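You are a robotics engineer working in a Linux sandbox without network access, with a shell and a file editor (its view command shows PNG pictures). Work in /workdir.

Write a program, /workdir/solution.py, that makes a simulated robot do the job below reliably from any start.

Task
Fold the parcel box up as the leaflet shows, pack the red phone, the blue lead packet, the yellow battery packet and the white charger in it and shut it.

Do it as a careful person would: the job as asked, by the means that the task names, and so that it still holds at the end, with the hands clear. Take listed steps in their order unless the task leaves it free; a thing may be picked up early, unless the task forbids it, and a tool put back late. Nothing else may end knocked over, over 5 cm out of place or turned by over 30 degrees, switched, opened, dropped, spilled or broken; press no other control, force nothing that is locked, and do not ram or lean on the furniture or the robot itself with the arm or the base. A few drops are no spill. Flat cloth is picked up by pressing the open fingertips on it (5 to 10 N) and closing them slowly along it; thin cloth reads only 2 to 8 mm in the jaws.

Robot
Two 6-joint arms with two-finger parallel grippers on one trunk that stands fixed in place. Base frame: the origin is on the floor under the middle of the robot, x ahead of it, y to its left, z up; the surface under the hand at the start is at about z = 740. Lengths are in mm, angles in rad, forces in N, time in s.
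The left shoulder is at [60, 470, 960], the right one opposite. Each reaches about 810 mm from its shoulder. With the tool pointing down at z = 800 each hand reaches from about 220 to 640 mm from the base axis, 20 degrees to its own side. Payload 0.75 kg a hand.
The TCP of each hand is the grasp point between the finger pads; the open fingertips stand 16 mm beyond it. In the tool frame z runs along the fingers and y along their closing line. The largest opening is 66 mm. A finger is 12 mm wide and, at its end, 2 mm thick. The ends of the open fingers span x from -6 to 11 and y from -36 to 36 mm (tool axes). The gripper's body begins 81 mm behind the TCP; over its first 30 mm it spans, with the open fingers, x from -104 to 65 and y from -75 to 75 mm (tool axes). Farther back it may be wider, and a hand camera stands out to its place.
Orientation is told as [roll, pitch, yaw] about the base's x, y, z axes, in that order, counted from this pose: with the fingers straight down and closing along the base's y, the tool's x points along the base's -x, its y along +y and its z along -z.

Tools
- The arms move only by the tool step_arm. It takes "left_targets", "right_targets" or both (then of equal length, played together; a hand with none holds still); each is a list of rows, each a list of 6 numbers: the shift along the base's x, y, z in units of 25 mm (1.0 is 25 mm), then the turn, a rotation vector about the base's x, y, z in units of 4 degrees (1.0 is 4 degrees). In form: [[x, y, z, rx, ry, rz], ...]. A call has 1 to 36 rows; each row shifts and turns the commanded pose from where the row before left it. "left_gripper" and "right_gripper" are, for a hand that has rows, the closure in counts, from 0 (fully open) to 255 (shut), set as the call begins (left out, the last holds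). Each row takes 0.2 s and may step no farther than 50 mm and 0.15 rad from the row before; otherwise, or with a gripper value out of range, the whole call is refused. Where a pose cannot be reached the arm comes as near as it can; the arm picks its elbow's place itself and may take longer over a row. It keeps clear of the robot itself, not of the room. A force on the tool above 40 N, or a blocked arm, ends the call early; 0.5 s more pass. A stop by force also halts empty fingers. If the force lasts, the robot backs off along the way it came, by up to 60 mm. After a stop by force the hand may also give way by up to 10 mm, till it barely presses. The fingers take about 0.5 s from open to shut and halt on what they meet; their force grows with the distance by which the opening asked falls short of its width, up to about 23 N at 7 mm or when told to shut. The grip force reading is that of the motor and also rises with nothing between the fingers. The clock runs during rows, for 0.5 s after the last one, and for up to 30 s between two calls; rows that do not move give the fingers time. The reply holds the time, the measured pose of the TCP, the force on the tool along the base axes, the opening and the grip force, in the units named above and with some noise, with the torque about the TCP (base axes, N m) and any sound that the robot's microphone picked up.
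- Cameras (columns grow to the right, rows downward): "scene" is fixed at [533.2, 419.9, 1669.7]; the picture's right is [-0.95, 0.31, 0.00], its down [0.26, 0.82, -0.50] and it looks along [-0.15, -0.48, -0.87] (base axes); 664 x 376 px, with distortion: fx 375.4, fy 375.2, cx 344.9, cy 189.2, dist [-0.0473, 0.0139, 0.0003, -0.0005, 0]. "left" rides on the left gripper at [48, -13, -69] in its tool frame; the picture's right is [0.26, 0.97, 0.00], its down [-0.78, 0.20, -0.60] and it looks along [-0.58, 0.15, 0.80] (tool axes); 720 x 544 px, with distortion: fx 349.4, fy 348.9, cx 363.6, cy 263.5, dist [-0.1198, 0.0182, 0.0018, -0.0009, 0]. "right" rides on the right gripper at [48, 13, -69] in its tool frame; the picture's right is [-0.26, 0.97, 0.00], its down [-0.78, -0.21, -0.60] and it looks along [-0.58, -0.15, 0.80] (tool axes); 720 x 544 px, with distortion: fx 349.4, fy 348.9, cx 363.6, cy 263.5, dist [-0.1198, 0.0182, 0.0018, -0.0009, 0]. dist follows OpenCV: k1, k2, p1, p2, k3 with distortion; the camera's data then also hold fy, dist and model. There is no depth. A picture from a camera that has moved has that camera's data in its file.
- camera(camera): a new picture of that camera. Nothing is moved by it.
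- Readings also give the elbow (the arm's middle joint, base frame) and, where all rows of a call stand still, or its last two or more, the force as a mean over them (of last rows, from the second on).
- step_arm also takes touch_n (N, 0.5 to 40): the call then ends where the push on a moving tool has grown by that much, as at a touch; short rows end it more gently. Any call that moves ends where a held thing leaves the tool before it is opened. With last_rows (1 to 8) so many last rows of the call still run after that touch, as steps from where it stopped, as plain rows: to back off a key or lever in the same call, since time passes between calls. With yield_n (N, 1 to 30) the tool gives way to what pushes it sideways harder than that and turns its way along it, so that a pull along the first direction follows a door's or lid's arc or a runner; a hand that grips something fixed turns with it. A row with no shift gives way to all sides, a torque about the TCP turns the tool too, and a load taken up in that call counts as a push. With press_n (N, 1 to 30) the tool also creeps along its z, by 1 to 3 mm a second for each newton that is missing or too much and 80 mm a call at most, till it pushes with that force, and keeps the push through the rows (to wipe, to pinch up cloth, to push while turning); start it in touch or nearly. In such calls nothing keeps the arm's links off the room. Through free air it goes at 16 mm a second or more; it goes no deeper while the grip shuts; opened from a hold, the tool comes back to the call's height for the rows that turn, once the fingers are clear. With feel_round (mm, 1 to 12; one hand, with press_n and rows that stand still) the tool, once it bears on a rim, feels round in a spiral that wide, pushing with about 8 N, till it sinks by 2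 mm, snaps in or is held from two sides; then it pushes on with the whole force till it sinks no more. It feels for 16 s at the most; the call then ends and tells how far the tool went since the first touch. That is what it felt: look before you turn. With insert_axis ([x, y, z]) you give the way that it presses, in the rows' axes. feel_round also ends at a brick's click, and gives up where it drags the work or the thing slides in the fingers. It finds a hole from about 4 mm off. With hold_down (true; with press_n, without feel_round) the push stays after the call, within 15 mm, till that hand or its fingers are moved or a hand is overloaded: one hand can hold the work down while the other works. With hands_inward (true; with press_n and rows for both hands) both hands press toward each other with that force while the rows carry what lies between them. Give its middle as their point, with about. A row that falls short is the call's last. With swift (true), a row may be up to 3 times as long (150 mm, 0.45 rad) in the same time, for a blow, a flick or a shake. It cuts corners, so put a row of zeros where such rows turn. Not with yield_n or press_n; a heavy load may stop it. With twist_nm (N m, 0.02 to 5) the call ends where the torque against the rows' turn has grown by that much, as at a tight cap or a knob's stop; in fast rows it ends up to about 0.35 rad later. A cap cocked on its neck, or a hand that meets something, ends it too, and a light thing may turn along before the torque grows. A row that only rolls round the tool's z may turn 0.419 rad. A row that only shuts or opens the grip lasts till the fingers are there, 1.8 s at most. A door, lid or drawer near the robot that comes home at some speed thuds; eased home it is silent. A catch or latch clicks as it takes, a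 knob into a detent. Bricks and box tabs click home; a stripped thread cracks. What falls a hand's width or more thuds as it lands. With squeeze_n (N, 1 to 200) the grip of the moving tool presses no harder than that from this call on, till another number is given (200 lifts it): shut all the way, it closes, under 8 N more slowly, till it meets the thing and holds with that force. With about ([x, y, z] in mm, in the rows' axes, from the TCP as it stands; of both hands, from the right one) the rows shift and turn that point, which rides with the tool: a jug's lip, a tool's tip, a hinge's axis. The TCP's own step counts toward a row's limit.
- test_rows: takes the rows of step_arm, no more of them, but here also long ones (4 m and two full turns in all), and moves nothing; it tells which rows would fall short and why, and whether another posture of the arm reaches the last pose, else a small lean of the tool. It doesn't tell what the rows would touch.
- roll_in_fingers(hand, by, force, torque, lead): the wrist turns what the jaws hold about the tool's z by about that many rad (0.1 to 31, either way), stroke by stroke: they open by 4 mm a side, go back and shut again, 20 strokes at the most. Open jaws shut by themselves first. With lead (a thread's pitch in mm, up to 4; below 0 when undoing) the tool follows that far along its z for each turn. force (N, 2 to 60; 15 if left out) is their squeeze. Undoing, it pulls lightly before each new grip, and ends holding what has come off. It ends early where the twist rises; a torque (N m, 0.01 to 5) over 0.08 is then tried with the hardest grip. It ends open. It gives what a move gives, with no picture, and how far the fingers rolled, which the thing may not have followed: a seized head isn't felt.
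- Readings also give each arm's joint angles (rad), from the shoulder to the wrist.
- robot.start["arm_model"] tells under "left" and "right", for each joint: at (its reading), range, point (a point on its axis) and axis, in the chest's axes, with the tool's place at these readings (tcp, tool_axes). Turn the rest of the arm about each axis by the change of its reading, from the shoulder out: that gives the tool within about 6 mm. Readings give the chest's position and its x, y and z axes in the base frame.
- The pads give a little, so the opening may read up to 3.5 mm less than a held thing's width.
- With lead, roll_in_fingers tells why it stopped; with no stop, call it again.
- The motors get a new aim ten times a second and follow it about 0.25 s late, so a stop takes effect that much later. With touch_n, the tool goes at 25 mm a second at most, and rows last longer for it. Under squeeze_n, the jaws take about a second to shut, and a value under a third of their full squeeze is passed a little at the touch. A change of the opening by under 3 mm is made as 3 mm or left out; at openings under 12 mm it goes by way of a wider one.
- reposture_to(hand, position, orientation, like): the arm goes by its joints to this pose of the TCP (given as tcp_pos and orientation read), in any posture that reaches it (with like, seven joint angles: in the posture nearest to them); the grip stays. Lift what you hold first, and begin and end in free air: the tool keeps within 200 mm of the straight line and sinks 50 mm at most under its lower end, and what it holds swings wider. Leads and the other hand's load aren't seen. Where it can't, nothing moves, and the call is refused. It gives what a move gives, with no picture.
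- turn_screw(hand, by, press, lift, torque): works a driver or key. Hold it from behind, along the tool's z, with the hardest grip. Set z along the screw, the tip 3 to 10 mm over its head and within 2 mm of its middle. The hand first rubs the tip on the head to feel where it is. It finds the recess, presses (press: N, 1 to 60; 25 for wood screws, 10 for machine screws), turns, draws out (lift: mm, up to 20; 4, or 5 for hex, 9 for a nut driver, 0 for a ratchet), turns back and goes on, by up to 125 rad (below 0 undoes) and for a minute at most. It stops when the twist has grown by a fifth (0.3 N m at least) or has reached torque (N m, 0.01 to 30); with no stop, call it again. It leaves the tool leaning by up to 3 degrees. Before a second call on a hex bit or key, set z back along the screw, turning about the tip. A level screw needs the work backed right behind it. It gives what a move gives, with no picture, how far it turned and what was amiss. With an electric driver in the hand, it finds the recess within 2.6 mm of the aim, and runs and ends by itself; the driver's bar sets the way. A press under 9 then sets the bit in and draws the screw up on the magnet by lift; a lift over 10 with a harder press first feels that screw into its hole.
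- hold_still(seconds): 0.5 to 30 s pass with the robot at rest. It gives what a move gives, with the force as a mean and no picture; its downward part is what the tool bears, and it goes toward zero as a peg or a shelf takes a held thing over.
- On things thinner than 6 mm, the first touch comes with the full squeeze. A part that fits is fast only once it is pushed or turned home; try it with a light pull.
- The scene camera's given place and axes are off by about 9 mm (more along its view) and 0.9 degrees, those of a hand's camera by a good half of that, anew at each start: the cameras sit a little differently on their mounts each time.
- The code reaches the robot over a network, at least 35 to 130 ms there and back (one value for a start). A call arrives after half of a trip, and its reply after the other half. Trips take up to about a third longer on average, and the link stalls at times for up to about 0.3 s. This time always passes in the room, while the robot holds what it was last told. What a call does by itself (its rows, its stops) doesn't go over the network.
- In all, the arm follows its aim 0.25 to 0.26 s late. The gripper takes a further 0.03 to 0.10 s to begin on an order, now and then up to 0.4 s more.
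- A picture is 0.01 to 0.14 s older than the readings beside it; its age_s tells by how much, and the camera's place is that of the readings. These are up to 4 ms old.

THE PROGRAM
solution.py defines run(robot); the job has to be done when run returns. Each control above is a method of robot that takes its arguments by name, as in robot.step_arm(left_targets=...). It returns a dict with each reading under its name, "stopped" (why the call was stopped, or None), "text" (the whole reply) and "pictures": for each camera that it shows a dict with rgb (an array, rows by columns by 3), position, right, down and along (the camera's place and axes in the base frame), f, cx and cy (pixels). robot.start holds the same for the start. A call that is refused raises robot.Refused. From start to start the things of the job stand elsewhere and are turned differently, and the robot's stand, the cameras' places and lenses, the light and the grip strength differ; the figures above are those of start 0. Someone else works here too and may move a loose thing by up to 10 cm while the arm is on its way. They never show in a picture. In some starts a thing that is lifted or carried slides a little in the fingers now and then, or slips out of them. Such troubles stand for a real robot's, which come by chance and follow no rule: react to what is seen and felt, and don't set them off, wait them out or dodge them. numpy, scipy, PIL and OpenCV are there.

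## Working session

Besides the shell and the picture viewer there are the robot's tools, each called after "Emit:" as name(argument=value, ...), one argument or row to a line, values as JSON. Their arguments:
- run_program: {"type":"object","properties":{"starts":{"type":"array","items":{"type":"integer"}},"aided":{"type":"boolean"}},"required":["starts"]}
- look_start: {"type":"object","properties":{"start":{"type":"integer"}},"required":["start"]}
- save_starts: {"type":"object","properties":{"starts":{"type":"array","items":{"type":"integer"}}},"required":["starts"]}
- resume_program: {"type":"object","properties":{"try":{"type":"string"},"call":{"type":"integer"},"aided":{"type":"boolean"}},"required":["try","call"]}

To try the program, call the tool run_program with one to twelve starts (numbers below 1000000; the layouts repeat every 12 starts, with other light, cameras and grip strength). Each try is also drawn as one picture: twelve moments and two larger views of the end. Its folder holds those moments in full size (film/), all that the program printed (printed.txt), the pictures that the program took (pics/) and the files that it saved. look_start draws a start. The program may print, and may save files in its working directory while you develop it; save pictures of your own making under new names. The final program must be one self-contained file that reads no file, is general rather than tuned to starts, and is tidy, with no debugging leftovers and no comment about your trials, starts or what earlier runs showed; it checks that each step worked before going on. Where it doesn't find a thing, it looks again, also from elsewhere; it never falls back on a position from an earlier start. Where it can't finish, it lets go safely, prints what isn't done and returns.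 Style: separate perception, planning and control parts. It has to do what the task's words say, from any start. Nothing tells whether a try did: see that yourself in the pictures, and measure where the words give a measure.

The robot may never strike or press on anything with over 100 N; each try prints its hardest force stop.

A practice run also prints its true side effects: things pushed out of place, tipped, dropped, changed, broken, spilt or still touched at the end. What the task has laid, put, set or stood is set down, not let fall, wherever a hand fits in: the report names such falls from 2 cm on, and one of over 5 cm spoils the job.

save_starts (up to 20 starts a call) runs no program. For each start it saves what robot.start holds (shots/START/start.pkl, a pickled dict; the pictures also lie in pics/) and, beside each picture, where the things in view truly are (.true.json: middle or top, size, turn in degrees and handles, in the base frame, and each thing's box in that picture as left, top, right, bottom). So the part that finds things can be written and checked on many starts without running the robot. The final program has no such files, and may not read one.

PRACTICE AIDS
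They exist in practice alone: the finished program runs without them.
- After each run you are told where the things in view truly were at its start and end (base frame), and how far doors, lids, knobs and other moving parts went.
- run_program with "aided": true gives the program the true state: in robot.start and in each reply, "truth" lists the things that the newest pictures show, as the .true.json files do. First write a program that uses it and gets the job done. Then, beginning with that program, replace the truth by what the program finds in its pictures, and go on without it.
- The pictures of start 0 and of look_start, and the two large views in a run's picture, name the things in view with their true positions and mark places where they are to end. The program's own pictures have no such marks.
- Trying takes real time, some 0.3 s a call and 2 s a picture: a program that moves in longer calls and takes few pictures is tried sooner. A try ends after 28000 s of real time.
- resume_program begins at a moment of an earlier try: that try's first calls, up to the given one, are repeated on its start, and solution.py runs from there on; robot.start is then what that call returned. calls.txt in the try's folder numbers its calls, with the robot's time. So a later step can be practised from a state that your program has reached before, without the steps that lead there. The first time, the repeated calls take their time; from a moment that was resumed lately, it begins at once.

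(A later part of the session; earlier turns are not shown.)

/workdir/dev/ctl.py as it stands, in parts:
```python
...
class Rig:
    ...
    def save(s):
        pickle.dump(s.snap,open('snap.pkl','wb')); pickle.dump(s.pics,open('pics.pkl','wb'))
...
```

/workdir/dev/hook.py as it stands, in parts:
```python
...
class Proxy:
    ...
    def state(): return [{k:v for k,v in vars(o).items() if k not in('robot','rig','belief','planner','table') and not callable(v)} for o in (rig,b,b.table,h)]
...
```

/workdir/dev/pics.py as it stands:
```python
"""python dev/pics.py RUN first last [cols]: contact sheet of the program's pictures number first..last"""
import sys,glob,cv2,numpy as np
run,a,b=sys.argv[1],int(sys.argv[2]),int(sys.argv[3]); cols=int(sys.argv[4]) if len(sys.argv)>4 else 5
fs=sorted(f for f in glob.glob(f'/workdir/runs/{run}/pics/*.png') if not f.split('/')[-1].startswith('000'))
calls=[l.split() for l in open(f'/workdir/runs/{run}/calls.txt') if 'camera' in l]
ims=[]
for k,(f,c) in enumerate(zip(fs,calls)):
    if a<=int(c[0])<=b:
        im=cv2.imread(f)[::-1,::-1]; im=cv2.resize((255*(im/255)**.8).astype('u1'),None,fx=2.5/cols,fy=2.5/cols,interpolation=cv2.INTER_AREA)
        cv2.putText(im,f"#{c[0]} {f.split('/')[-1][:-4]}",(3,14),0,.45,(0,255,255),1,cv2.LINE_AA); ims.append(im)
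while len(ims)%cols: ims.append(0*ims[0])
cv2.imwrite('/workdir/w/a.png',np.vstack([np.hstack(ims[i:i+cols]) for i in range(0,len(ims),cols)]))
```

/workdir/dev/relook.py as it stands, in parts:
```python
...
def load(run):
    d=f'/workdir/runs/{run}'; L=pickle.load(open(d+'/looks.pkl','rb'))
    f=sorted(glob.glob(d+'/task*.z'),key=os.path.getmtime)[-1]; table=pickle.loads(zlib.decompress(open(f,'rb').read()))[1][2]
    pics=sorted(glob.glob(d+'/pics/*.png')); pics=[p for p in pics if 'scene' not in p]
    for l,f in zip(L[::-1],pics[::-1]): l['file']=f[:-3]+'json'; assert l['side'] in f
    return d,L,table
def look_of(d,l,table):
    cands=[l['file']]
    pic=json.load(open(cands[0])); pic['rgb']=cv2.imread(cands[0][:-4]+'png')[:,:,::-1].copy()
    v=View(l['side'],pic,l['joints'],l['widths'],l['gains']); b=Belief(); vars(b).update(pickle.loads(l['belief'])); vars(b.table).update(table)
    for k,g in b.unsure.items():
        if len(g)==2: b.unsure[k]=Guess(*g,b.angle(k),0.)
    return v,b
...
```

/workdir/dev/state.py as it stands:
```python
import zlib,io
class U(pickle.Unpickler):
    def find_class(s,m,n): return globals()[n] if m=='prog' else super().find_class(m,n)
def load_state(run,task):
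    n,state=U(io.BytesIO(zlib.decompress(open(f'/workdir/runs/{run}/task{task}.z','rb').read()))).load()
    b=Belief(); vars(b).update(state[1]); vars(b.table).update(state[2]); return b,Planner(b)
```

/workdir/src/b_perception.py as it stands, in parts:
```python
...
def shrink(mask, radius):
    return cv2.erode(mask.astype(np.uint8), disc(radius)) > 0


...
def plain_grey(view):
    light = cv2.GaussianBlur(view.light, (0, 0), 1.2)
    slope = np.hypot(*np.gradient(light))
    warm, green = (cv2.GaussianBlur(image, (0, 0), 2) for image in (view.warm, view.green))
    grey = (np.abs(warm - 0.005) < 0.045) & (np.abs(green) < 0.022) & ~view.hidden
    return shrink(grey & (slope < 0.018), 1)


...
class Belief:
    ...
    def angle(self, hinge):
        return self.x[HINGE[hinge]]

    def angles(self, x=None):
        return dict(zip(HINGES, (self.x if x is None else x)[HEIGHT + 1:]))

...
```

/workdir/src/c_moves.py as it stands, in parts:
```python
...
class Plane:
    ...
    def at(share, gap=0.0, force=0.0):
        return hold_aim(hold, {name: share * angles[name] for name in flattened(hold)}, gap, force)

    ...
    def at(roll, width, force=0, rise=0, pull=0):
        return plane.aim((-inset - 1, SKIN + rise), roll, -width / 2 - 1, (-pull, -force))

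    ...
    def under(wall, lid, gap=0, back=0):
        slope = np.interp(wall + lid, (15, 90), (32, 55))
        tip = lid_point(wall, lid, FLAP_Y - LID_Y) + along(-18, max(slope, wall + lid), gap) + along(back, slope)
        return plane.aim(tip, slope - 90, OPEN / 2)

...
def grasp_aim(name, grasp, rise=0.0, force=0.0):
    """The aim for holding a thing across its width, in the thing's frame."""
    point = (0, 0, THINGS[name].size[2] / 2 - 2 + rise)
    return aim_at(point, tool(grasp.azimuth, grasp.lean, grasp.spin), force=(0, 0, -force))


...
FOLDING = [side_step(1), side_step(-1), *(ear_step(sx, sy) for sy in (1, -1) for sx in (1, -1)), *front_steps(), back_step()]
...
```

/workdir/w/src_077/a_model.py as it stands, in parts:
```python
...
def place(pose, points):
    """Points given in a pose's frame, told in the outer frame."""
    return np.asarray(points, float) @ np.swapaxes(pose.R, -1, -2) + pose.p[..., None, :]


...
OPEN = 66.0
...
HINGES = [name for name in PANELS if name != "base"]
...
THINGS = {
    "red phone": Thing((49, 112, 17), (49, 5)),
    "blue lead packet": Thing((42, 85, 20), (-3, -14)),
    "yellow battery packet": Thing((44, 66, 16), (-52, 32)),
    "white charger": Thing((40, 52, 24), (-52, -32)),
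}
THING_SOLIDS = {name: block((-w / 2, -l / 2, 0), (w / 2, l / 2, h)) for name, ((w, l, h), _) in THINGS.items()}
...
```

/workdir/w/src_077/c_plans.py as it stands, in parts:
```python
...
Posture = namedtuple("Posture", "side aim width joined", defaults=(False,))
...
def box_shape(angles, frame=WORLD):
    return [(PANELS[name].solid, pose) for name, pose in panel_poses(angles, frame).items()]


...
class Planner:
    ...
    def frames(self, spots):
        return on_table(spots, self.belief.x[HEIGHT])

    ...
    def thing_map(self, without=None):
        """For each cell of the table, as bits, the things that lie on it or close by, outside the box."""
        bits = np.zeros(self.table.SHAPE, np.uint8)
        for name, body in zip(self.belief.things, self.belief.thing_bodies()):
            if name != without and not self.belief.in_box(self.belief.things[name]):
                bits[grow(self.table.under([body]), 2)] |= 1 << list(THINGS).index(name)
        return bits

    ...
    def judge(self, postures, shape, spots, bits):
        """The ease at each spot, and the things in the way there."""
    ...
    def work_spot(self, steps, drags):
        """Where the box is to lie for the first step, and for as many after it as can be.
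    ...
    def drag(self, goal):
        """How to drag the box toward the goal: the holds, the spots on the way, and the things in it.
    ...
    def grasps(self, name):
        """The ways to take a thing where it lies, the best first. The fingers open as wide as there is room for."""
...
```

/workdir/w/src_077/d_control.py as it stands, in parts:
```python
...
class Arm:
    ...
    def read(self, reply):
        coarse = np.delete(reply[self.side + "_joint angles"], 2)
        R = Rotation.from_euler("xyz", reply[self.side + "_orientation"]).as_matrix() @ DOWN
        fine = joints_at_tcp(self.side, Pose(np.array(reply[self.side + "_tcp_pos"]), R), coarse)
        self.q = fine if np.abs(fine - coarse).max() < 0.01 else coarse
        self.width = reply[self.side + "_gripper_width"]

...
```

```bash
cd /workdir; cat > dev/dbg72.py <<'E'
exec(open('/workdir/dev/relook.py').read().split("if __name__")[0]); exec(open('/workdir/dev/state.py').read())
import os
print(os.listdir('/workdir/runs/081_start72'))
b,p=load_state('081_start72',2)
print(b.things,b.spot)
name='red phone'
gs=p.grasps(name); print(len(gs),gs)
goal,script,blocked=p.work_spot(FOLDING,0); print(goal,blocked)
holds,way,crossed=p.drag(goal); print(way[-1],crossed)
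box_spots=[*way,goal]
self=p
bits = self.thing_map(name)
taken = shrink(bits > 0, 2)
for spot in box_spots:
    taken |= self.table.under(box_shape(self.belief.angles(), self.frames(spot)))
    taken |= self.table.under(box_shape({name: self.belief.angle(name) * (name not in ("back wall", "lid")) for name in HINGES}, self.frames(spot)))
room = np.minimum(ndimage.distance_transform_edt(~taken) * self.table.CELL - 14, self.table.inset - 8)
spots = np.array(list(itertools.product(range(240, 700, 20), range(-500, 501, 20), range(0, 360, 30))), float)
spots = spots[self.table.at(room, spots) > THINGS[name].size[0] / 2]
free = self.table.at(room, place(self.frames(spots), THING_SOLIDS[name].probes)).min(-1)
spots, free = spots[free > 0], free[free > 0]
print(len(spots)); print(np.unique(spots[:,:2],axis=0))
for g in gs:
    ease=self.judge([Posture(g.side, grasp_aim(name, g, rise), OPEN) for rise in (0, 110)], None, spots, bits)[0]
    print(g, ease.max(), spots[ease.argmax()])
from PIL import Image
img=np.zeros((*room.shape,3),np.uint8); img[self.table.inset>0]=(120,120,120); img[room>0]=(0,200,0); img[taken]=(200,150,50); img[bits>0]=(255,0,0)
Image.fromarray(img).resize((img.shape[1]*4,img.shape[0]*4),0).save('/workdir/w/a.png')
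E
python dev/dbg72.py
```

```text
['log.txt', 'film', 'task1.z', 'calls.txt', 'solution.py', 'texts.txt', 'printed.txt', 'task0.z', 'pics', 'looks.pkl', 'task2.z', 'film.png']
{'blue lead packet': array([547.9, 207.6,  31.5]), 'yellow battery packet': array([ 607.5, -124.1,  151.5]), 'white charger': array([527.2,  49.3,  30. ]), 'red phone': array([614.4, 107.4,  90. ])} [ 299.6 -146.2  115. ]
2 [Grasp(side='left', azimuth=-90, lean=30, spin=180, play=18), Grasp(side='left', azimuth=-90, lean=30, spin=0, play=18)]
[440.   5. 175.] 15
[414.5 -22.5 164.1] 9
313
[[ 260. -500.]
 [ 260. -480.]
 [ 260. -460.]
 [ 280. -500.]
 [ 280. -480.]
 [ 280. -460.]
 [ 280. -440.]
 [ 300. -500.]
 [ 300. -480.]
 [ 300. -460.]
 [ 300. -440.]
 [ 320. -500.]
 [ 320. -480.]
 [ 320. -460.]
 [ 320. -440.]
 [ 340. -500.]
 [ 340. -480.]
 [ 340. -460.]
 [ 340. -440.]
 [ 360. -500.]
 [ 360. -480.]
 [ 360. -460.]
 [ 360. -440.]
 [ 380. -460.]
 [ 380. -440.]
 [ 400. -420.]
 [ 420. -420.]
 [ 640.  -20.]
 [ 640.    0.]
 [ 660.  -60.]
 [ 660.  -40.]
 [ 660.  -20.]
 [ 660.    0.]
 [ 660.   20.]
 [ 660.   40.]
 [ 660.   60.]
 [ 660.   80.]
 [ 660.  100.]
 [ 660.  120.]
 [ 660.  140.]
 [ 680. -140.]
 [ 680.  -80.]
 [ 680.  -60.]
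 [ 680.  -40.]
 [ 680.  -20.]
 [ 680.    0.]
 [ 680.   20.]
 [ 680.   40.]
 [ 680.   60.]
 [ 680.   80.]
 [ 680.  100.]
 [ 680.  120.]]
Grasp(side='left', azimuth=-90, lean=30, spin=180, play=18) -18.83809251157817 [660. 140.  60.]
Grasp(side='left', azimuth=-90, lean=30, spin=0, play=18) -19.811388300841898 [660. 140.  60.]
```

View /workdir/w/a.png

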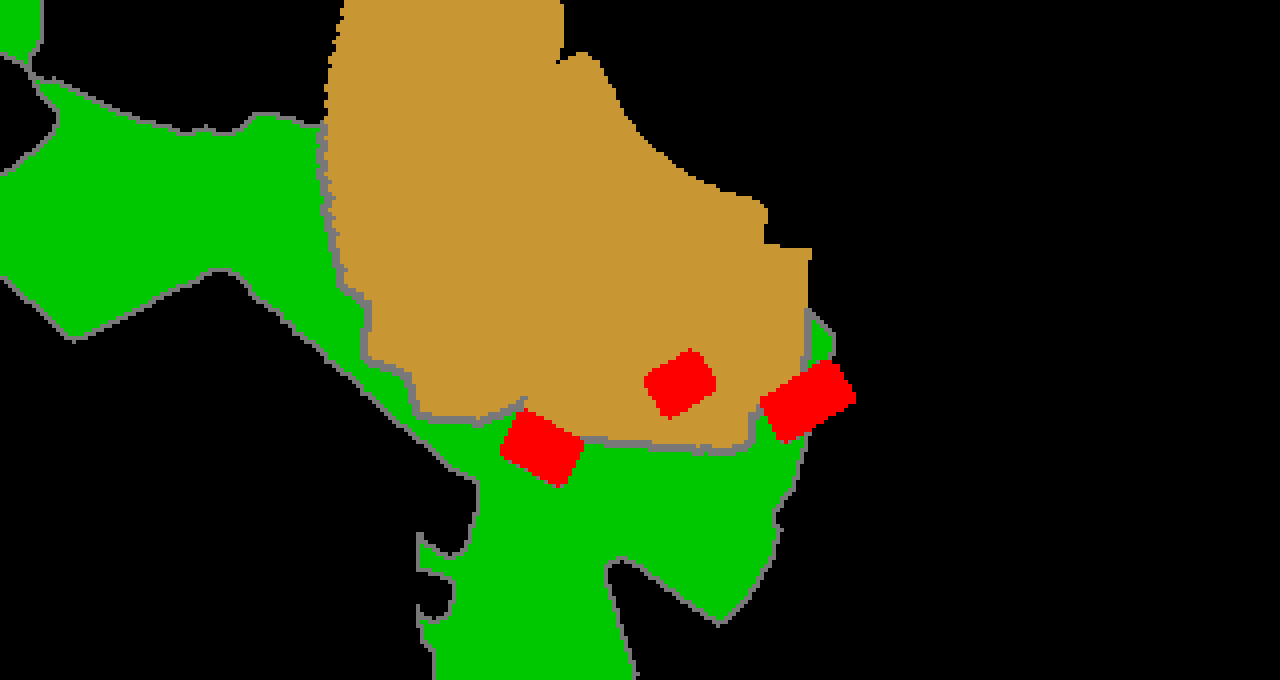

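```bash
cd /workdir; ls runs | tr '\n' ' '; for r in runs/077_start48 runs/078_start60; do ls $r; done; grep -n "== \|find\|TROUBLE" runs/0*_start36/log.txt | head -40 | cut -c1-200
```

```text
002_start11 003_start11 004_start11 005_start7 006_start7 007_start7 008_start7 009_start7 010_start7 011_start7 012_start7 013_start7 014_start7 015_start7 016_start7 017_start7 018_start7 019_start7 020_start7 021_start7 022_start7 023_start7 024_start7 025_start7 026_start7 027_start7 028_start7 029_start7 030_start7 031_start7 032_start7 033_start7 034_start7 035_start7 036_start7 037_start7 038_start7 039_start7 040_start7 041_start7 042_start7 043_start7 044_start7 045_start7 046_start7 047_start7 048_start7 049_start7 050_start3 050_start9 051_start0 051_start1 051_start10 051_start11 051_start2 051_start3 051_start4 051_start5 051_start6 051_start7 051_start8 051_start9 052_start1 052_start8 053_start1 053_start4 053_start7 053_start9 054_start0 054_start10 054_start4 054_start7 054_start8 054_start9 055_start7 056_start7 057_start7 058_start0 058_start1 058_start10 058_start11 058_start2 058_start3 058_start4 058_start5 058_start6 058_start7 058_start8 058_start9 059_start9 060_start1 061_start1 062_start9 063_start0 063_start1 063_start11 063_start3 063_start8 063_start9 064_start0 065_start0 066_start8 067_start8 068_start8 069_start8 070_start8 071_start8 072_start12 072_start13 072_start14 072_start15 072_start16 072_start17 072_start18 072_start19 072_start20 072_start21 072_start22 072_start23 073_start24 073_start25 073_start26 073_start27 073_start28 073_start29 073_start30 073_start31 073_start32 073_start33 073_start34 073_start35 074_start24 074_start29 074_start34 075_start36 075_start37 075_start38 075_start39 075_start40 075_start41 075_start42 075_start43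 075_start44 075_start45 075_start46 075_start47 076_start43 077_start48 077_start49 077_start50 077_start51 077_start52 077_start53 077_start54 077_start55 077_start56 077_start57 077_start58 077_start59 078_start60 078_start61 078_start62 078_start63 078_start64 078_start65 078_start66 078_start67 078_start68 078_start69 078_start70 078_start71 079_start40 080_start40 081_start72 081_start73 081_start74 081_start75 081_start76 081_start77 081_start78 081_start79 081_start80 081_start81 081_start82 081_start83 calls.txt
film
film.png
pics
printed.txt
solution.py
calls.txt
film
film.png
pics
printed.txt
solution.py
1:== 0 find the box and the things #0 t0
2:#14 find ('red phone', True, array([638., 120., 116.]), None, ([639.0, 120.0, 748.0], 115.0, 0))
3:#14 find ('blue lead packet', True, array([549., 206.,  30.]), None, ([553.0, 205.0, 750.0], 30.0, 0))
4:#14 find ('yellow battery packet', True, array([ 609., -120.,  140.]), None, ([612.0, -126.0, 748.0], -28.0, 0))
5:#14 find ('white charger', True, array([529.,  47.,  27.]), None, ([531.0, 45.0, 752.0], -153.0, 0))
6:== 1 fold up the right side #14 t86
7:#16 find ('red phone', True, array([636., 123., 116.]), None, ([639.0, 120.0, 748.0], 115.0, 0))
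12:#22 find ('red phone', True, array([629., 124., 104.]), None, ([632.0, 120.0, 748.0], 105.0, 0))
13:#24 find ('red phone', True, array([629., 124., 106.]), None, ([632.0, 120.0, 748.0], 105.0, 0))
18:#30 find ('red phone', False, None, None, ([634.0, 119.0, 748.0], 91.0, 0))
20:#32 find ('red phone', True, array([632., 123.,  92.]), None, ([634.0, 119.0, 748.0], 91.0, 0))
21:#34 find ('red phone', True, array([630., 120.,  92.]), None, ([634.0, 119.0, 748.0], 91.0, 0))
30:#46 find ('blue lead packet', True, array([549., 207.,  30.]), None, ([553.0, 205.0, 750.0], 30.0, 0))
39:#57 find ('yellow battery packet', True, array([ 610., -125.,  152.]), None, ([612.0, -126.0, 748.0], -28.0, 0))
48:#69 find ('white charger', True, array([527.,  48.,  26.]), None, ([531.0, 45.0, 752.0], -153.0, 0))
104:== 2 fold up the left side #136 t376
139:== 3 turn in the right back ear #173 t468
161:== 4 turn in the left back ear #198 t550
174:== 5 turn in the right front ear #213 t604
190:== 6 turn in the left front ear #231 t659
201:== 7 crease the inner wall #242 t706
223:== 8 raise the front wall #266 t773
236:== 9 lock the front wall #280 t819
265:== 10 raise the back wall #310 t894
292:== 11 pack the things #342 t983
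294:#345 find ('red phone', True, array([641., 240.,  32.]), None, ([644.0, 236.0, 748.0], 31.0, 0))
305:#356 find ('red phone', True, array([354.,  -1.,  -8.]), None, ([356.0, -4.0, 751.0], -7.0, 0))
306:#359 find ('blue lead packet', True, array([658., 341.,  60.]), None, ([662.0, 338.0, 750.0], 60.0, 0))
317:#370 find ('blue lead packet', True, array([405.,  12.,  -6.]), None, ([408.0, 8.0, 753.0], -6.0, 0))
318:#372 find ('yellow battery packet', True, array([ 301., -480.,    0.]), None, ([302.0, -483.0, 748.0], 180.0, 0))
328:#383 TROUBLE forced drop
331:#386 find ('yellow battery packet', True, array([460., -39., 174.]), None, ([463.0, -42.0, 751.0], -6.0, 0))
332:#388 find ('white charger', True, array([538., 241.,  92.]), None, ([542.0, 238.0, 752.0], -89.0, 0))
343:#401 find ('white charger', True, array([455.,  22., 174.]), None, ([459.0, 18.0, 755.0], 175.0, 0))
344:== 12 fold in the right wing #401 t1124
377:== 13 fold in the left wing #439 t1217
409:== 14 crease the tuck flap #473 t1291
428:== 15 shut the lid #494 t1337
474:== end #550 t1505
```

```bash
cd /workdir; grep -n "^class \|^def \|    def " src/b_perception.py; sed -n '/^class Table/,/^class Belief/p' src/b_perception.py
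```

```text
13:def sample(image, uv):
17:def disc(radius):
21:def grow(mask, radius):
25:def shrink(mask, radius):
29:def signed_distance(mask):
34:def grey_balance(rgb, gains=None):
52:class View:
57:    def __init__(self, side, picture, joints, widths, gains):
78:    def camera(self, calibration):
82:    def project(self, camera, points):
86:    def rays(self, camera, uv):
90:    def covered(self, camera, bodies, step=1):
104:    def shows(self, uv, mask=None):
110:    def card(self):
119:def trace_edges(view, camera, bodies, owners, table):
145:def edge_profiles(view, edges, reach):
158:def best_offsets(offsets, strength, spread):
168:def climb(score, spot, steps, directions=np.eye(3)):
182:def distinct(candidates, apart, count):
191:class TableMap:
196:    def __init__(self):
201:    def cells(self):
205:    def index(self, points):
208:    def at(self, grid, points):
212:    def lies_behind(self, eye, rays):
218:    def under(self, bodies):
225:    def survey(self, sightings, blank, things, height):
251:    def clearance(self, points):
257:def plain_grey(view):
265:def thing_colour(view, name):
289:class ThingFinder:
292:    def __init__(self, name, view, camera, height):
298:    def masks(self, spot):
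302:    def score(self, spot):
306:    def contrast(self, top, beside):
313:    def quality(self, spot):
326:    def refine(self, spot, steps=((3, 3, 4), (1, 1, 1.5))):
331:    def candidates(self, allowed):
344:def find_thing(name, sightings, height, allowed, expected=None):
371:class Belief:
374:    def __init__(self):
384:    def spot(self):
388:    def frame(self):
391:    def calibration(self, side):
394:    def angle(self, hinge):
397:    def angles(self, x=None):
400:    def doubt(self, hinge):
403:    def box_bodies(self, x=None):
408:    def thing_bodies(self):
411:    def packed_bodies(self, x):
415:    def other_bodies(self, name):
419:    def in_box(self, spot):
423:    def forget(self, name):
428:    def count_as_packed(self, name):
432:    def loosen(self, index, sigma):
436:    def expect(self, hinge, angle, sigma):
442:    def suppose(self, ranges):
450:    def jostle(self):
455:    def mask_robot(self, view, load=None):
466:    def take_in(self, view, load=None):
478:    def pixel_rates(self, view, x, edges, on_box):
503:    def fit(self, view, measure, start, reaches, on_box=True):
526:    def fit_fingers(self, view):
528:        def measure(x, reach):
544:    def fit_box(self, view, start, reaches, ignore=()):
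547:        def measure(x, reach):
553:    def support(self, view, x, names=tuple(PANELS)):
562:    def card_evidence(self, view, step):
572:    def misfit(self, view, x):
581:    def search_spots(self, views, shifts, turns, count):
587:        def score(spot):
598:    def hinge_scorer(self, view, x, hinges, names):
604:        def score(*angles):
614:    def search_hinges(self, view, x, hinges):
640:    def settle_hinges(self, view, x):
659:    def update(self, view, search=False):
683:    def find_blank(self, views):
690:        def go_through(x, P, count):
706:    def sightings(self, views):
711:    def map_table(self, views):
714:    def find(self, name, views):
718:        def allowed(point):
class TableMap:
    """Where the bare table top has been seen, and what has to be taken to stand elsewhere."""

    CELL, LOW, SHAPE = 5.0, np.array([50.0, -800.0]), (170, 320)

    def __init__(self):
        self.height = TABLE
        self.bare = self.inset = None
        self.headroom = np.full(self.SHAPE, 100.0)

    def cells(self):
        xy = self.LOW + self.CELL * np.stack(np.indices(self.SHAPE), -1)
        return np.concatenate([xy, np.full(self.SHAPE + (1,), self.height)], -1)

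    def index(self, points):
        return np.clip(np.rint((points[..., :2] - self.LOW) / self.CELL), 0, np.array(self.SHAPE) - 1).astype(int)

    def at(self, grid, points):
        index = self.index(points)
        return grid[index[..., 0], index[..., 1]]

    def lies_behind(self, eye, rays):
        if self.bare is None:
            return np.ones(rays.shape[:-1], bool)
        reach = (self.height - eye[2]) / np.minimum(rays[..., 2:], -1e-3)
        return self.at(self.bare, eye + reach * rays)

    def under(self, bodies):
        mask = np.zeros(self.SHAPE, np.uint8)
        for solid, pose in bodies:
            corners = (place(pose, solid.corners)[:, 1::-1] - self.LOW[::-1]) / self.CELL
            cv2.fillConvexPoly(mask, cv2.convexHull((corners * 8).astype(np.int32)), 1, shift=3)
        return mask > 0

    def survey(self, sightings, blank, things, height):
        """Spreads out from the blank over all that is smooth and grey in the (view, camera) sightings."""
        self.height = height
        cells, known = self.cells(), self.under(blank)
        patches = []
        for view, camera in sightings:
            uv, depth = view.project(camera, cells)
            seen = view.shows(uv) & (depth > 50) & (np.linalg.norm(cells - camera.p, axis=-1) < 800)
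            labels = ndimage.label(plain_grey(view))[0]
            patches.append(seen * labels[tuple(np.rint(uv[..., ::-1] * seen[..., None]).astype(int).transpose(2, 0, 1))])
        bare = np.zeros(self.SHAPE, bool)
        seeds = grow(known, 3) & ~grow(known, 1)
        for _ in range(4):
            for patch in patches:
                hits, sizes = np.bincount(patch[seeds], minlength=patch.max() + 1), np.bincount(patch.ravel())
                bare |= (patch > 0) & ((hits > 15) & ((hits > 0.15 * sizes) | (hits > 60)))[patch]
            seeds |= shrink(bare, 1)
        filled = shrink(grow(bare | known | grow(self.under(things), 2), 3), 3)
        islands = ndimage.label(filled)[0]
        island = islands == np.bincount(islands[known]).argmax()
        hull = cv2.convexHull(np.argwhere(grow(shrink(island & bare, 6), 6))[:, ::-1].astype(np.int32))
        self.bare = island & (cv2.fillConvexPoly(np.zeros(self.SHAPE, np.uint8), hull, 1) > 0)
        self.inset = signed_distance(self.bare) * self.CELL
        blocked = ~self.bare & (np.cumsum(shrink(self.bare, 4), 0) > 0) | ~self.bare.any(0) & (cells[..., 0] > 350)
        self.headroom = signed_distance(~blocked) * self.CELL

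    def clearance(self, points):
        """How far points are from what stands beyond the bare table, taken to be low at its rim and to rise."""
        beside, above = self.at(self.headroom, points), points[..., 2] - self.height
        return np.maximum(beside, np.maximum((above - 80 + 2 * np.minimum(beside, 0)) / 2.2, above - 300))


def plain_grey(view):
    light = cv2.GaussianBlur(view.light, (0, 0), 1.2)
    slope = np.hypot(*np.gradient(light))
    warm, green = (cv2.GaussianBlur(image, (0, 0), 2) for image in (view.warm, view.green))
    grey = (np.abs(warm - 0.005) < 0.045) & (np.abs(green) < 0.022) & ~view.hidden
    return shrink(grey & (slope < 0.018), 1)


def thing_colour(view, name):
    """+1 where a pixel has the thing's colour, -1 where it has not, 0 where it doesn't tell."""
    if name == "white charger":
        grey = (np.abs(view.warm - 0.01) < 0.08) & (np.abs(view.green) < 0.03) & ~view.hidden
        ground = grey | (view.card() > 0)
        around = [cv2.blur(image.astype("f4"), (151, 151)) for image in (view.light * ground, ground)]
        excess = view.light - around[0] / np.maximum(around[1], 1e-3)
        evidence = np.where(grey, np.clip((excess - 0.15) / 0.06, -1, 1), -1)
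    elif name == "blue lead packet":
        evidence = np.clip((-view.warm - 0.08) / 0.05, -1, 1)
    elif name == "yellow battery packet":
        evidence = np.clip(np.minimum(view.warm - 0.2, view.green - 0.05) / 0.03, -1, 1)
    else:
        faint = ndimage.label(shrink(grow((view.warm > 0.02) & (view.green < -0.016 - 0.2 * view.warm), 2), 2))[0]
        strong = np.bincount(faint[(view.warm > 0.13) & (view.green < -0.08)], minlength=faint.max() + 1)
        evidence = np.where((faint > 0) & (strong > 30)[faint], 1.0, -1.0)
    filled = np.zeros(view.shape, np.uint8)
    blobs = shrink(grow((evidence > 0.3) & ~view.hidden, 2), 2).astype(np.uint8)
    outlines = cv2.findContours(blobs, cv2.RETR_EXTERNAL, cv2.CHAIN_APPROX_SIMPLE)[0]
    for outline in outlines:
        cv2.fillConvexPoly(filled, cv2.convexHull(outline), 1)
    return np.where(filled, 1.0, evidence) * ~view.hidden


class ThingFinder:
    """Matches one thing's shape to its colour in one view."""

    def __init__(self, name, view, camera, height):
        self.name, self.view, self.camera, self.height = name, view, camera, height
        self.evidence = thing_colour(view, name)
        self.coarse = cv2.blur(self.evidence, (2, 2))[::2, ::2]
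        self.sides = np.maximum(self.coarse, 0 if name == "white charger" else -1)

    def masks(self, spot):
        pose = on_table(spot, self.height)
        return [self.view.covered(self.camera, [(solids[self.name], pose)], 2) for solids in (THING_TOPS, THING_SOLIDS)]

    def score(self, spot):
        top, whole = self.masks(spot)
        return self.coarse[top].sum() + 0.6 * self.sides[whole & ~top].sum()

    def contrast(self, top, beside):
        """By how much the pixels in top are brighter than most of those beside it."""
        light, seen = self.view.light[::2, ::2], ~self.view.hidden[::2, ::2]
        if not (top & seen).any() or not (beside & seen).any():
            return 0.0
        return np.median(light[top & seen]) - np.percentile(light[beside & seen], 80)

    def quality(self, spot):
        """How well (up to 1) the thing fits there, and how much of its top is in sight."""
        top, whole = self.masks(spot)
        corners = place(on_table(spot, self.height), THING_TOPS[self.name].points)
        uv, depth = self.view.project(self.camera, corners)
        shown = (self.view.shows(uv) & (depth > 50)).mean()
        if shown < 0.3 or top.sum() < 20:
            return 0.0, 0.0
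        beside = grow(whole, 5) & ~grow(whole, 1)
        if self.name == "white charger" and self.contrast(top, beside) < 0.18:
            return 0.0, shown
        return self.coarse[top & (self.coarse != 0)].mean() - 1.5 * (self.coarse[beside] > 0).mean(), shown

    def refine(self, spot, steps=((3, 3, 4), (1, 1, 1.5))):
        for step in steps:
            spot = climb(self.score, spot, [step], yaw(spot[2]).T)[0]
        return spot

    def candidates(self, allowed):
        width, length, tall = THINGS[self.name].size
        labels = ndimage.label(self.evidence > 0.3)[0]
        areas = np.bincount(labels.ravel())
        for blob in np.flatnonzero(areas[1:] > 150) + 1:
            ray = self.view.rays(self.camera, np.argwhere(labels == blob).mean(0)[::-1])
            depth = (self.height + 0.75 * tall - self.camera.p[2]) / min(ray[2], -1e-3)
            middle = self.camera.p + depth * ray
            if 0.15 < areas[blob] * depth ** 2 / (width * length * self.view.focal.prod()) < 3.5 and allowed(middle):
                starts = sorted(([*middle[:2], angle] for angle in range(0, 180, 20)), key=self.score)[-2:]
                yield max((self.refine(self.refine(start, [(8, 8, 10)])) for start in starts), key=self.score)


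def find_thing(name, sightings, height, allowed, expected=None):
    """The spot of a thing at this height that the (view, camera) sightings agree on best, or None.

    Less is asked of a match near the spot at which the thing is expected."""
    finders = [ThingFinder(name, view, camera, height) for view, camera in sightings]
    best, most = None, 0.1
    for finder in finders:
        for spot in finder.candidates(allowed):
            quality, shown = finder.quality(spot)
            if quality < 0.5:
                continue
            merit = 0.0
            for other in finders:
                if other.quality(spot)[1]:
                    agreement, part = other.quality(other.refine(spot))
                    merit += max(agreement - 0.5, -0.3) * part
            merit *= quality * shown ** 2 * (300 / np.linalg.norm(finder.camera.p - [*spot[:2], height])) ** 0.5
            merit *= 3 if expected is not None and np.hypot(*(spot - expected)[:2]) < 20 else 1
            if merit > most:
                best, most = spot, merit
    return best


# The range of a hinge that has yet to be seen, the angle that the views so far point to, and how strongly.
Guess = namedtuple("Guess", "low high angle credit")


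class Belief:
```

```bash
cd /workdir; python dev/pics.py 081_start72 0 14 3; cat dev/resurvey.py
```

```text
"""replays the survey's finds"""
exec(open('/workdir/dev/relook.py').read().split("if __name__")[0]); exec(open('/workdir/dev/state.py').read())
for run in sys.argv[1:]:
    d,L,table=load(run); b,p=load_state(run,1); old=dict(b.things); b.things={}; views=[look_of(d,l,table)[0] for l in L if 0<l['n']<=14]; o=[]
    for name in THINGS:
        ok=b.find(name,views); e=b.things[name]-old[name] if ok else np.full(3,np.nan); e[2]=wrap(2*e[2])/2; o.append(np.abs(e).max().round())
    print(run,len(views),*o,flush=True)
```

View /workdir/w/a.png

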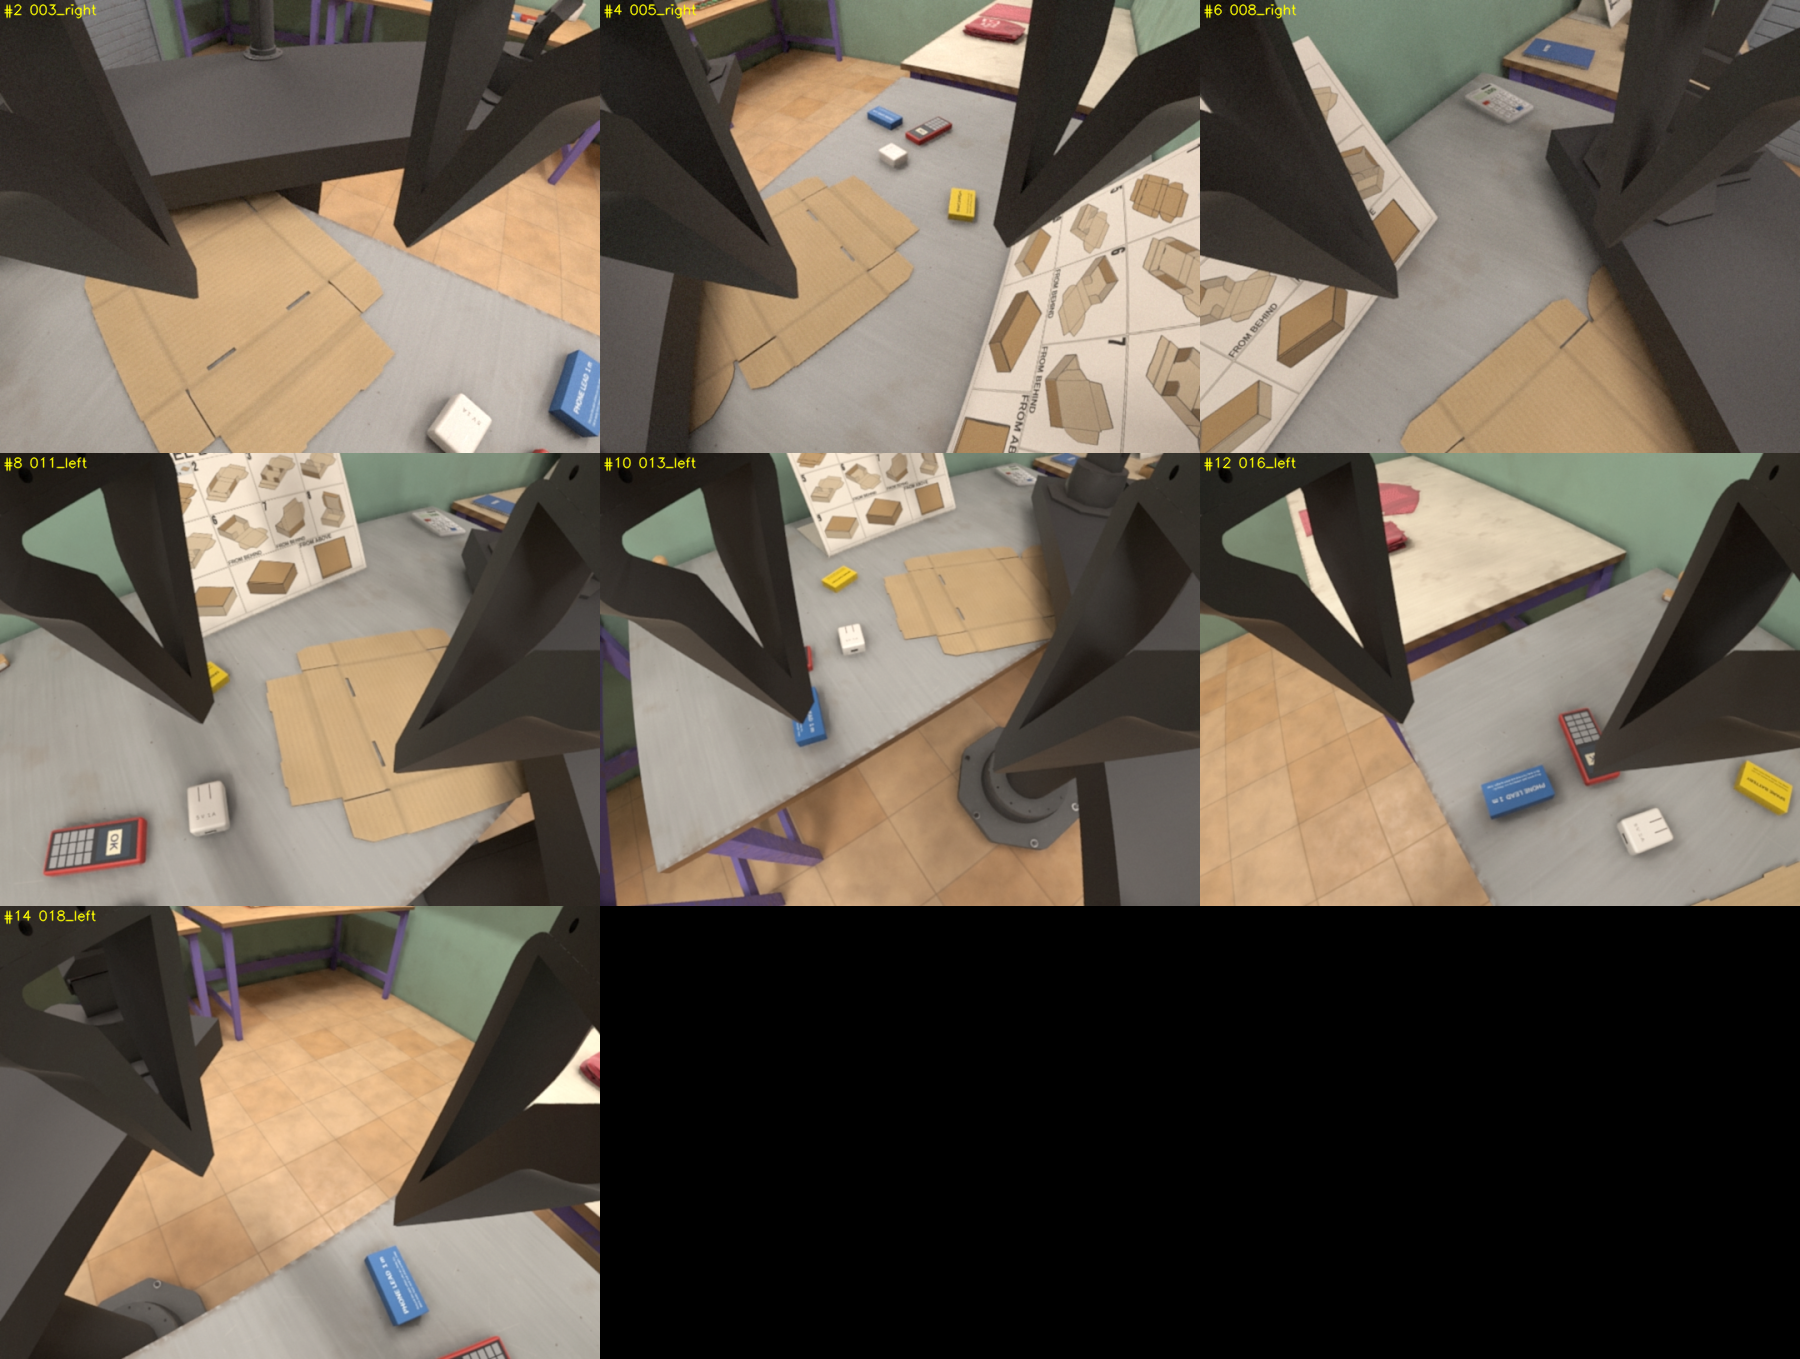

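```bash
cd /workdir; sed -n 30,118p src/b_perception.py; sed -n 700,728p src/b_perception.py; cat dev/relook.py | head -50
cat > dev/dbgmap.py <<'E'
exec(open('/workdir/dev/relook.py').read().split("if __name__")[0]); exec(open('/workdir/dev/state.py').read())
from PIL import Image
run=sys.argv[1]
d,L,table=load(run); b,p=load_state(run,1)
views=[look_of(d,l,table)[0] for l in L if 0<l['n']<=14]
tiles=[]
for v in views:
    light = cv2.GaussianBlur(v.light, (0, 0), 1.2)
    slope = np.hypot(*np.gradient(light))
    warm, green = (cv2.GaussianBlur(image, (0, 0), 2) for image in (v.warm, v.green))
    img=np.zeros((*v.shape,3),np.uint8)
    img[...,0]=255*(np.abs(warm-0.005)>=0.045); img[...,1]=255*(np.abs(green)>=0.022); img[...,2]=255*(slope>=0.018)
    img[plain_grey(v)]=128
    img[v.hidden]=0
    tiles.append(cv2.resize(img,(540,408)))
    g=plain_grey(v); print(np.median(warm[g]),np.median(green[g]))
while len(tiles)%3: tiles.append(tiles[0]*0)
Image.fromarray(np.vstack([np.hstack(tiles[i:i+3]) for i in range(0,len(tiles),3)])).save('/workdir/w/a.png')
E
python dev/dbgmap.py 081_start72
```

```text
    """How far each cell lies within the mask; below zero outside it."""
    return ndimage.distance_transform_edt(mask) - ndimage.distance_transform_edt(~mask)


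def grey_balance(rgb, gains=None):
    """Channel gains that make the table, the commonest near-grey in a picture, neutral."""
    pixels = cv2.blur(rgb, (5, 5))[::5, ::5].reshape(-1, 3).astype(float) + 1
    pixels = pixels[(pixels.mean(1) > 60) & (pixels.max(1) < 245)]
    tint = np.log(pixels[:, [0, 2]] / pixels[:, [1]])
    if gains is None:
        counts, xs, ys = np.histogram2d(*tint.T, bins=25, range=[[-0.15, 0.2], [-0.2, 0.15]])
        i, j = np.unravel_index(ndimage.gaussian_filter(counts, 1).argmax(), counts.shape)
        centre = np.array([xs[i], ys[j]])
    else:
        centre = -np.log(gains[[0, 2]])
    for _ in range(3):
        near = np.linalg.norm(tint - centre, axis=1) < 0.04
        if near.mean() > 0.1:
            centre = tint[near].mean(0)
    return np.exp(-np.array([centre[0], 0, centre[1]]))


class View:
    """A hand camera's picture, free of distortion and colour cast, with the posture it was taken in."""

    BORDER = 50

    def __init__(self, side, picture, joints, widths, gains):
        self.side, self.joints, self.widths = side, joints, widths
        axes = np.array([picture["right"], picture["down"], picture["along"]], float).T
        tip = tip_pose(side, joints[side])
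        self.mount = Pose(tip.R.T @ (np.array(picture["position"]) - tip.p), tip.R.T @ turn(turn_vector(axes)))
        self.focal = np.array([picture["f"], picture.get("fy", picture["f"])])
        self.centre = np.array([picture["cx"], picture["cy"]]) + self.BORDER
        self.shape = tuple(n + 2 * self.BORDER for n in picture["rgb"].shape[:2])
        lens = [np.array([[self.focal[0], 0, self.centre[0] - b], [0, self.focal[1], self.centre[1] - b], [0, 0, 1]])
                for b in (self.BORDER, 0)]
        maps = cv2.initUndistortRectifyMap(lens[0], np.array(picture.get("dist", [0.0] * 5)), None, lens[1],
                                           self.shape[::-1], cv2.CV_32FC1)
        rgb = cv2.remap(picture["rgb"].astype("f4"), *maps, cv2.INTER_LINEAR, borderMode=cv2.BORDER_REPLICATE)
        self.framed = cv2.remap(np.ones(picture["rgb"].shape[:2], np.uint8), *maps, cv2.INTER_NEAREST) > 0
        red, green, blue = np.moveaxis(cv2.GaussianBlur(rgb, (0, 0), 0.8) * gains.astype("f4"), 2, 0)
        total = red + green + blue + 12
        self.light = np.log(total)
        self.warm = (red - blue) / total
        self.green = (green - (red + blue) / 2) / total
        self.hidden = ~self.framed

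    def camera(self, calibration):
        mount = compose(self.mount, Pose(calibration[CAMERA], turn(calibration[CAMERA_TURN])))
        return compose(tip_pose(self.side, self.joints[self.side], calibration), mount)

    def project(self, camera, points):
        local = (points - camera.p) @ camera.R
        return local[..., :2] / np.maximum(local[..., 2:], 1) * self.focal + self.centre, local[..., 2]

    def rays(self, camera, uv):
        """The pixels' rays, scaled so that a length along them is a depth."""
        return np.concatenate([(uv - self.centre) / self.focal, np.ones(uv.shape[:-1] + (1,))], -1) @ camera.R.T

    def covered(self, camera, bodies, step=1):
        """The pixels, each step-th of them, that the bodies cover."""
        mask = np.zeros((-(-self.shape[0] // step), -(-self.shape[1] // step)), np.uint8)
        for solid, pose in bodies:
            corners = place(pose, solid.corners)
            uv, depth = self.project(camera, corners)
            if depth.min() < 10:
                cuts = [a + (b - a) * (da - 10) / (da - db) for a, da in zip(corners, depth)
                        for b, db in zip(corners, depth) if da >= 10 > db]
                uv = self.project(camera, np.array([*corners[depth >= 10], *cuts]).reshape(-1, 3))[0]
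            if len(uv) > 2:
                cv2.fillConvexPoly(mask, cv2.convexHull((uv * (8 / step)).astype(np.int32)), 1, shift=3)
        return mask > 0

    def shows(self, uv, mask=None):
        """Whether the pixels lie in the picture and clear of the robot (or in the given mask)."""
        u, v = np.rint(uv[..., 0]).astype(int), np.rint(uv[..., 1]).astype(int)
        inside = (u >= 0) & (v >= 0) & (u < self.shape[1]) & (v < self.shape[0])
        return inside & (~self.hidden if mask is None else mask)[v * inside, u * inside]

    def card(self):
        """+1 where a pixel has the colour of card, -1 where it has not, 0 where it doesn't tell."""
        telling = ~self.hidden & (self.warm < 0.4) & (self.warm > -0.1) & (self.green > -0.05)
        return np.clip((self.warm - 0.09) / 0.04, -1, 1) * telling


Edges = namedtuple("Edges", "points owner edge uv normal depth on_table")


        for spot in self.search_spots(richest, range(-180, 181, 60), range(-180, 180, 20), 3):
            prior[0][SPOT] = spot
            results.append(go_through(*prior, 4))
        x = max(results, key=lambda result: result[0])[1]
        return go_through(x, prior[1] * 0.5, len(views))[0]

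    def sightings(self, views):
        for view in views:
            self.mask_robot(view)
        return [(view, view.camera(self.calibration(view.side))) for view in views]

    def map_table(self, views):
        self.table.survey(self.sightings(views), self.box_bodies(), self.thing_bodies(), self.x[HEIGHT])

    def find(self, name, views):
        """Looks for a loose thing on the table or on the floor of the box; returns whether it was seen."""
        others, sightings, expected = self.other_bodies(name), self.sightings(views), self.things.get(name)

        def allowed(point):
            free = all(solid.distance((point * [1, 1, 0] + [0, 0, pose.p[2]] - pose.p) @ pose.R) > 8 for solid, pose in others)
            return free and np.hypot(*point[:2]) < 1000 and self.table.at(self.table.inset, point) > -50

        spot = find_thing(name, sightings, self.x[HEIGHT], allowed, expected)
        if spot is not None and self.in_box(spot):
            spot = find_thing(name, sightings, self.x[HEIGHT] + CARD, allowed, spot)
        if spot is not None:
            before = self.things.get(name, spot)[2]
            self.things[name] = np.r_[spot[:2], before + wrap(2 * (spot[2] - before)) / 2]
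        return spot is not None
"""replays logged looks: relook.py RUN_startS [n,n,...|u|all] [draw]"""
exec(open('/workdir/dev/lib.py').read())
import types,json,zlib,os
m=sys.modules['prog']=types.ModuleType('prog'); m.__dict__.update(globals())
def short(k): return ''.join(w[0] for w in k.split()) if ' ' in k else k
def load(run):
    d=f'/workdir/runs/{run}'; L=pickle.load(open(d+'/looks.pkl','rb'))
    f=sorted(glob.glob(d+'/task*.z'),key=os.path.getmtime)[-1]; table=pickle.loads(zlib.decompress(open(f,'rb').read()))[1][2]
    pics=sorted(glob.glob(d+'/pics/*.png')); pics=[p for p in pics if 'scene' not in p]
    for l,f in zip(L[::-1],pics[::-1]): l['file']=f[:-3]+'json'; assert l['side'] in f
    return d,L,table
def look_of(d,l,table):
    cands=[l['file']]
    pic=json.load(open(cands[0])); pic['rgb']=cv2.imread(cands[0][:-4]+'png')[:,:,::-1].copy()
    v=View(l['side'],pic,l['joints'],l['widths'],l['gains']); b=Belief(); vars(b).update(pickle.loads(l['belief'])); vars(b.table).update(table)
    for k,g in b.unsure.items():
        if len(g)==2: b.unsure[k]=Guess(*g,b.angle(k),0.)
    return v,b
OFF={}
def report(b,T,keys): return ' '.join(f"{short(k)}={T[k]['now'] if k in T else np.nan:.0f}({b.angle(k):.0f}"+(f"?{b.unsure[k].angle:.0f}:{b.unsure[k].credit:.1f}" if k in b.unsure else '')+')' for k in keys)
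if __name__=='__main__':
    d,L,table=load(sys.argv[1]); sel=sys.argv[2]; ims=[]
    for l in L:
        if sel not in('u','all') and l['n'] not in eval(sel+','): continue
        if sel=='u' and not pickle.loads(l['belief'])['unsure'] or l['n']<15: continue
        v,b=look_of(d,l,table)
        if v is None: print(l['n'],'no picture'); continue
        keys=list(b.unsure); t=time.process_time(); b.take_in(v,l['load']); r=b.update(v); T=l['truth']
        keys+=[k for k in HINGES if k in T and k not in keys and abs(T[k]['now']-b.angle(k))>4]
        print(l['n'],l['side'][0],f'{r:.0f}',report(b,T,keys),f't{time.process_time()-t:.1f}',flush=True)
        if len(sys.argv)>3: ims.append(draw(b,v,tag=str(l['n'])))
    if ims: sheet(ims,min(3,len(ims)))
0.00024622932 0.001489792
0.005342789 0.001063614
0.0020161145 0.00035440657
0.004768025 -0.010119206
0.00091212237 -0.011327269
0.0040506255 -0.0011601576
0.0059486288 -0.0048724078
```

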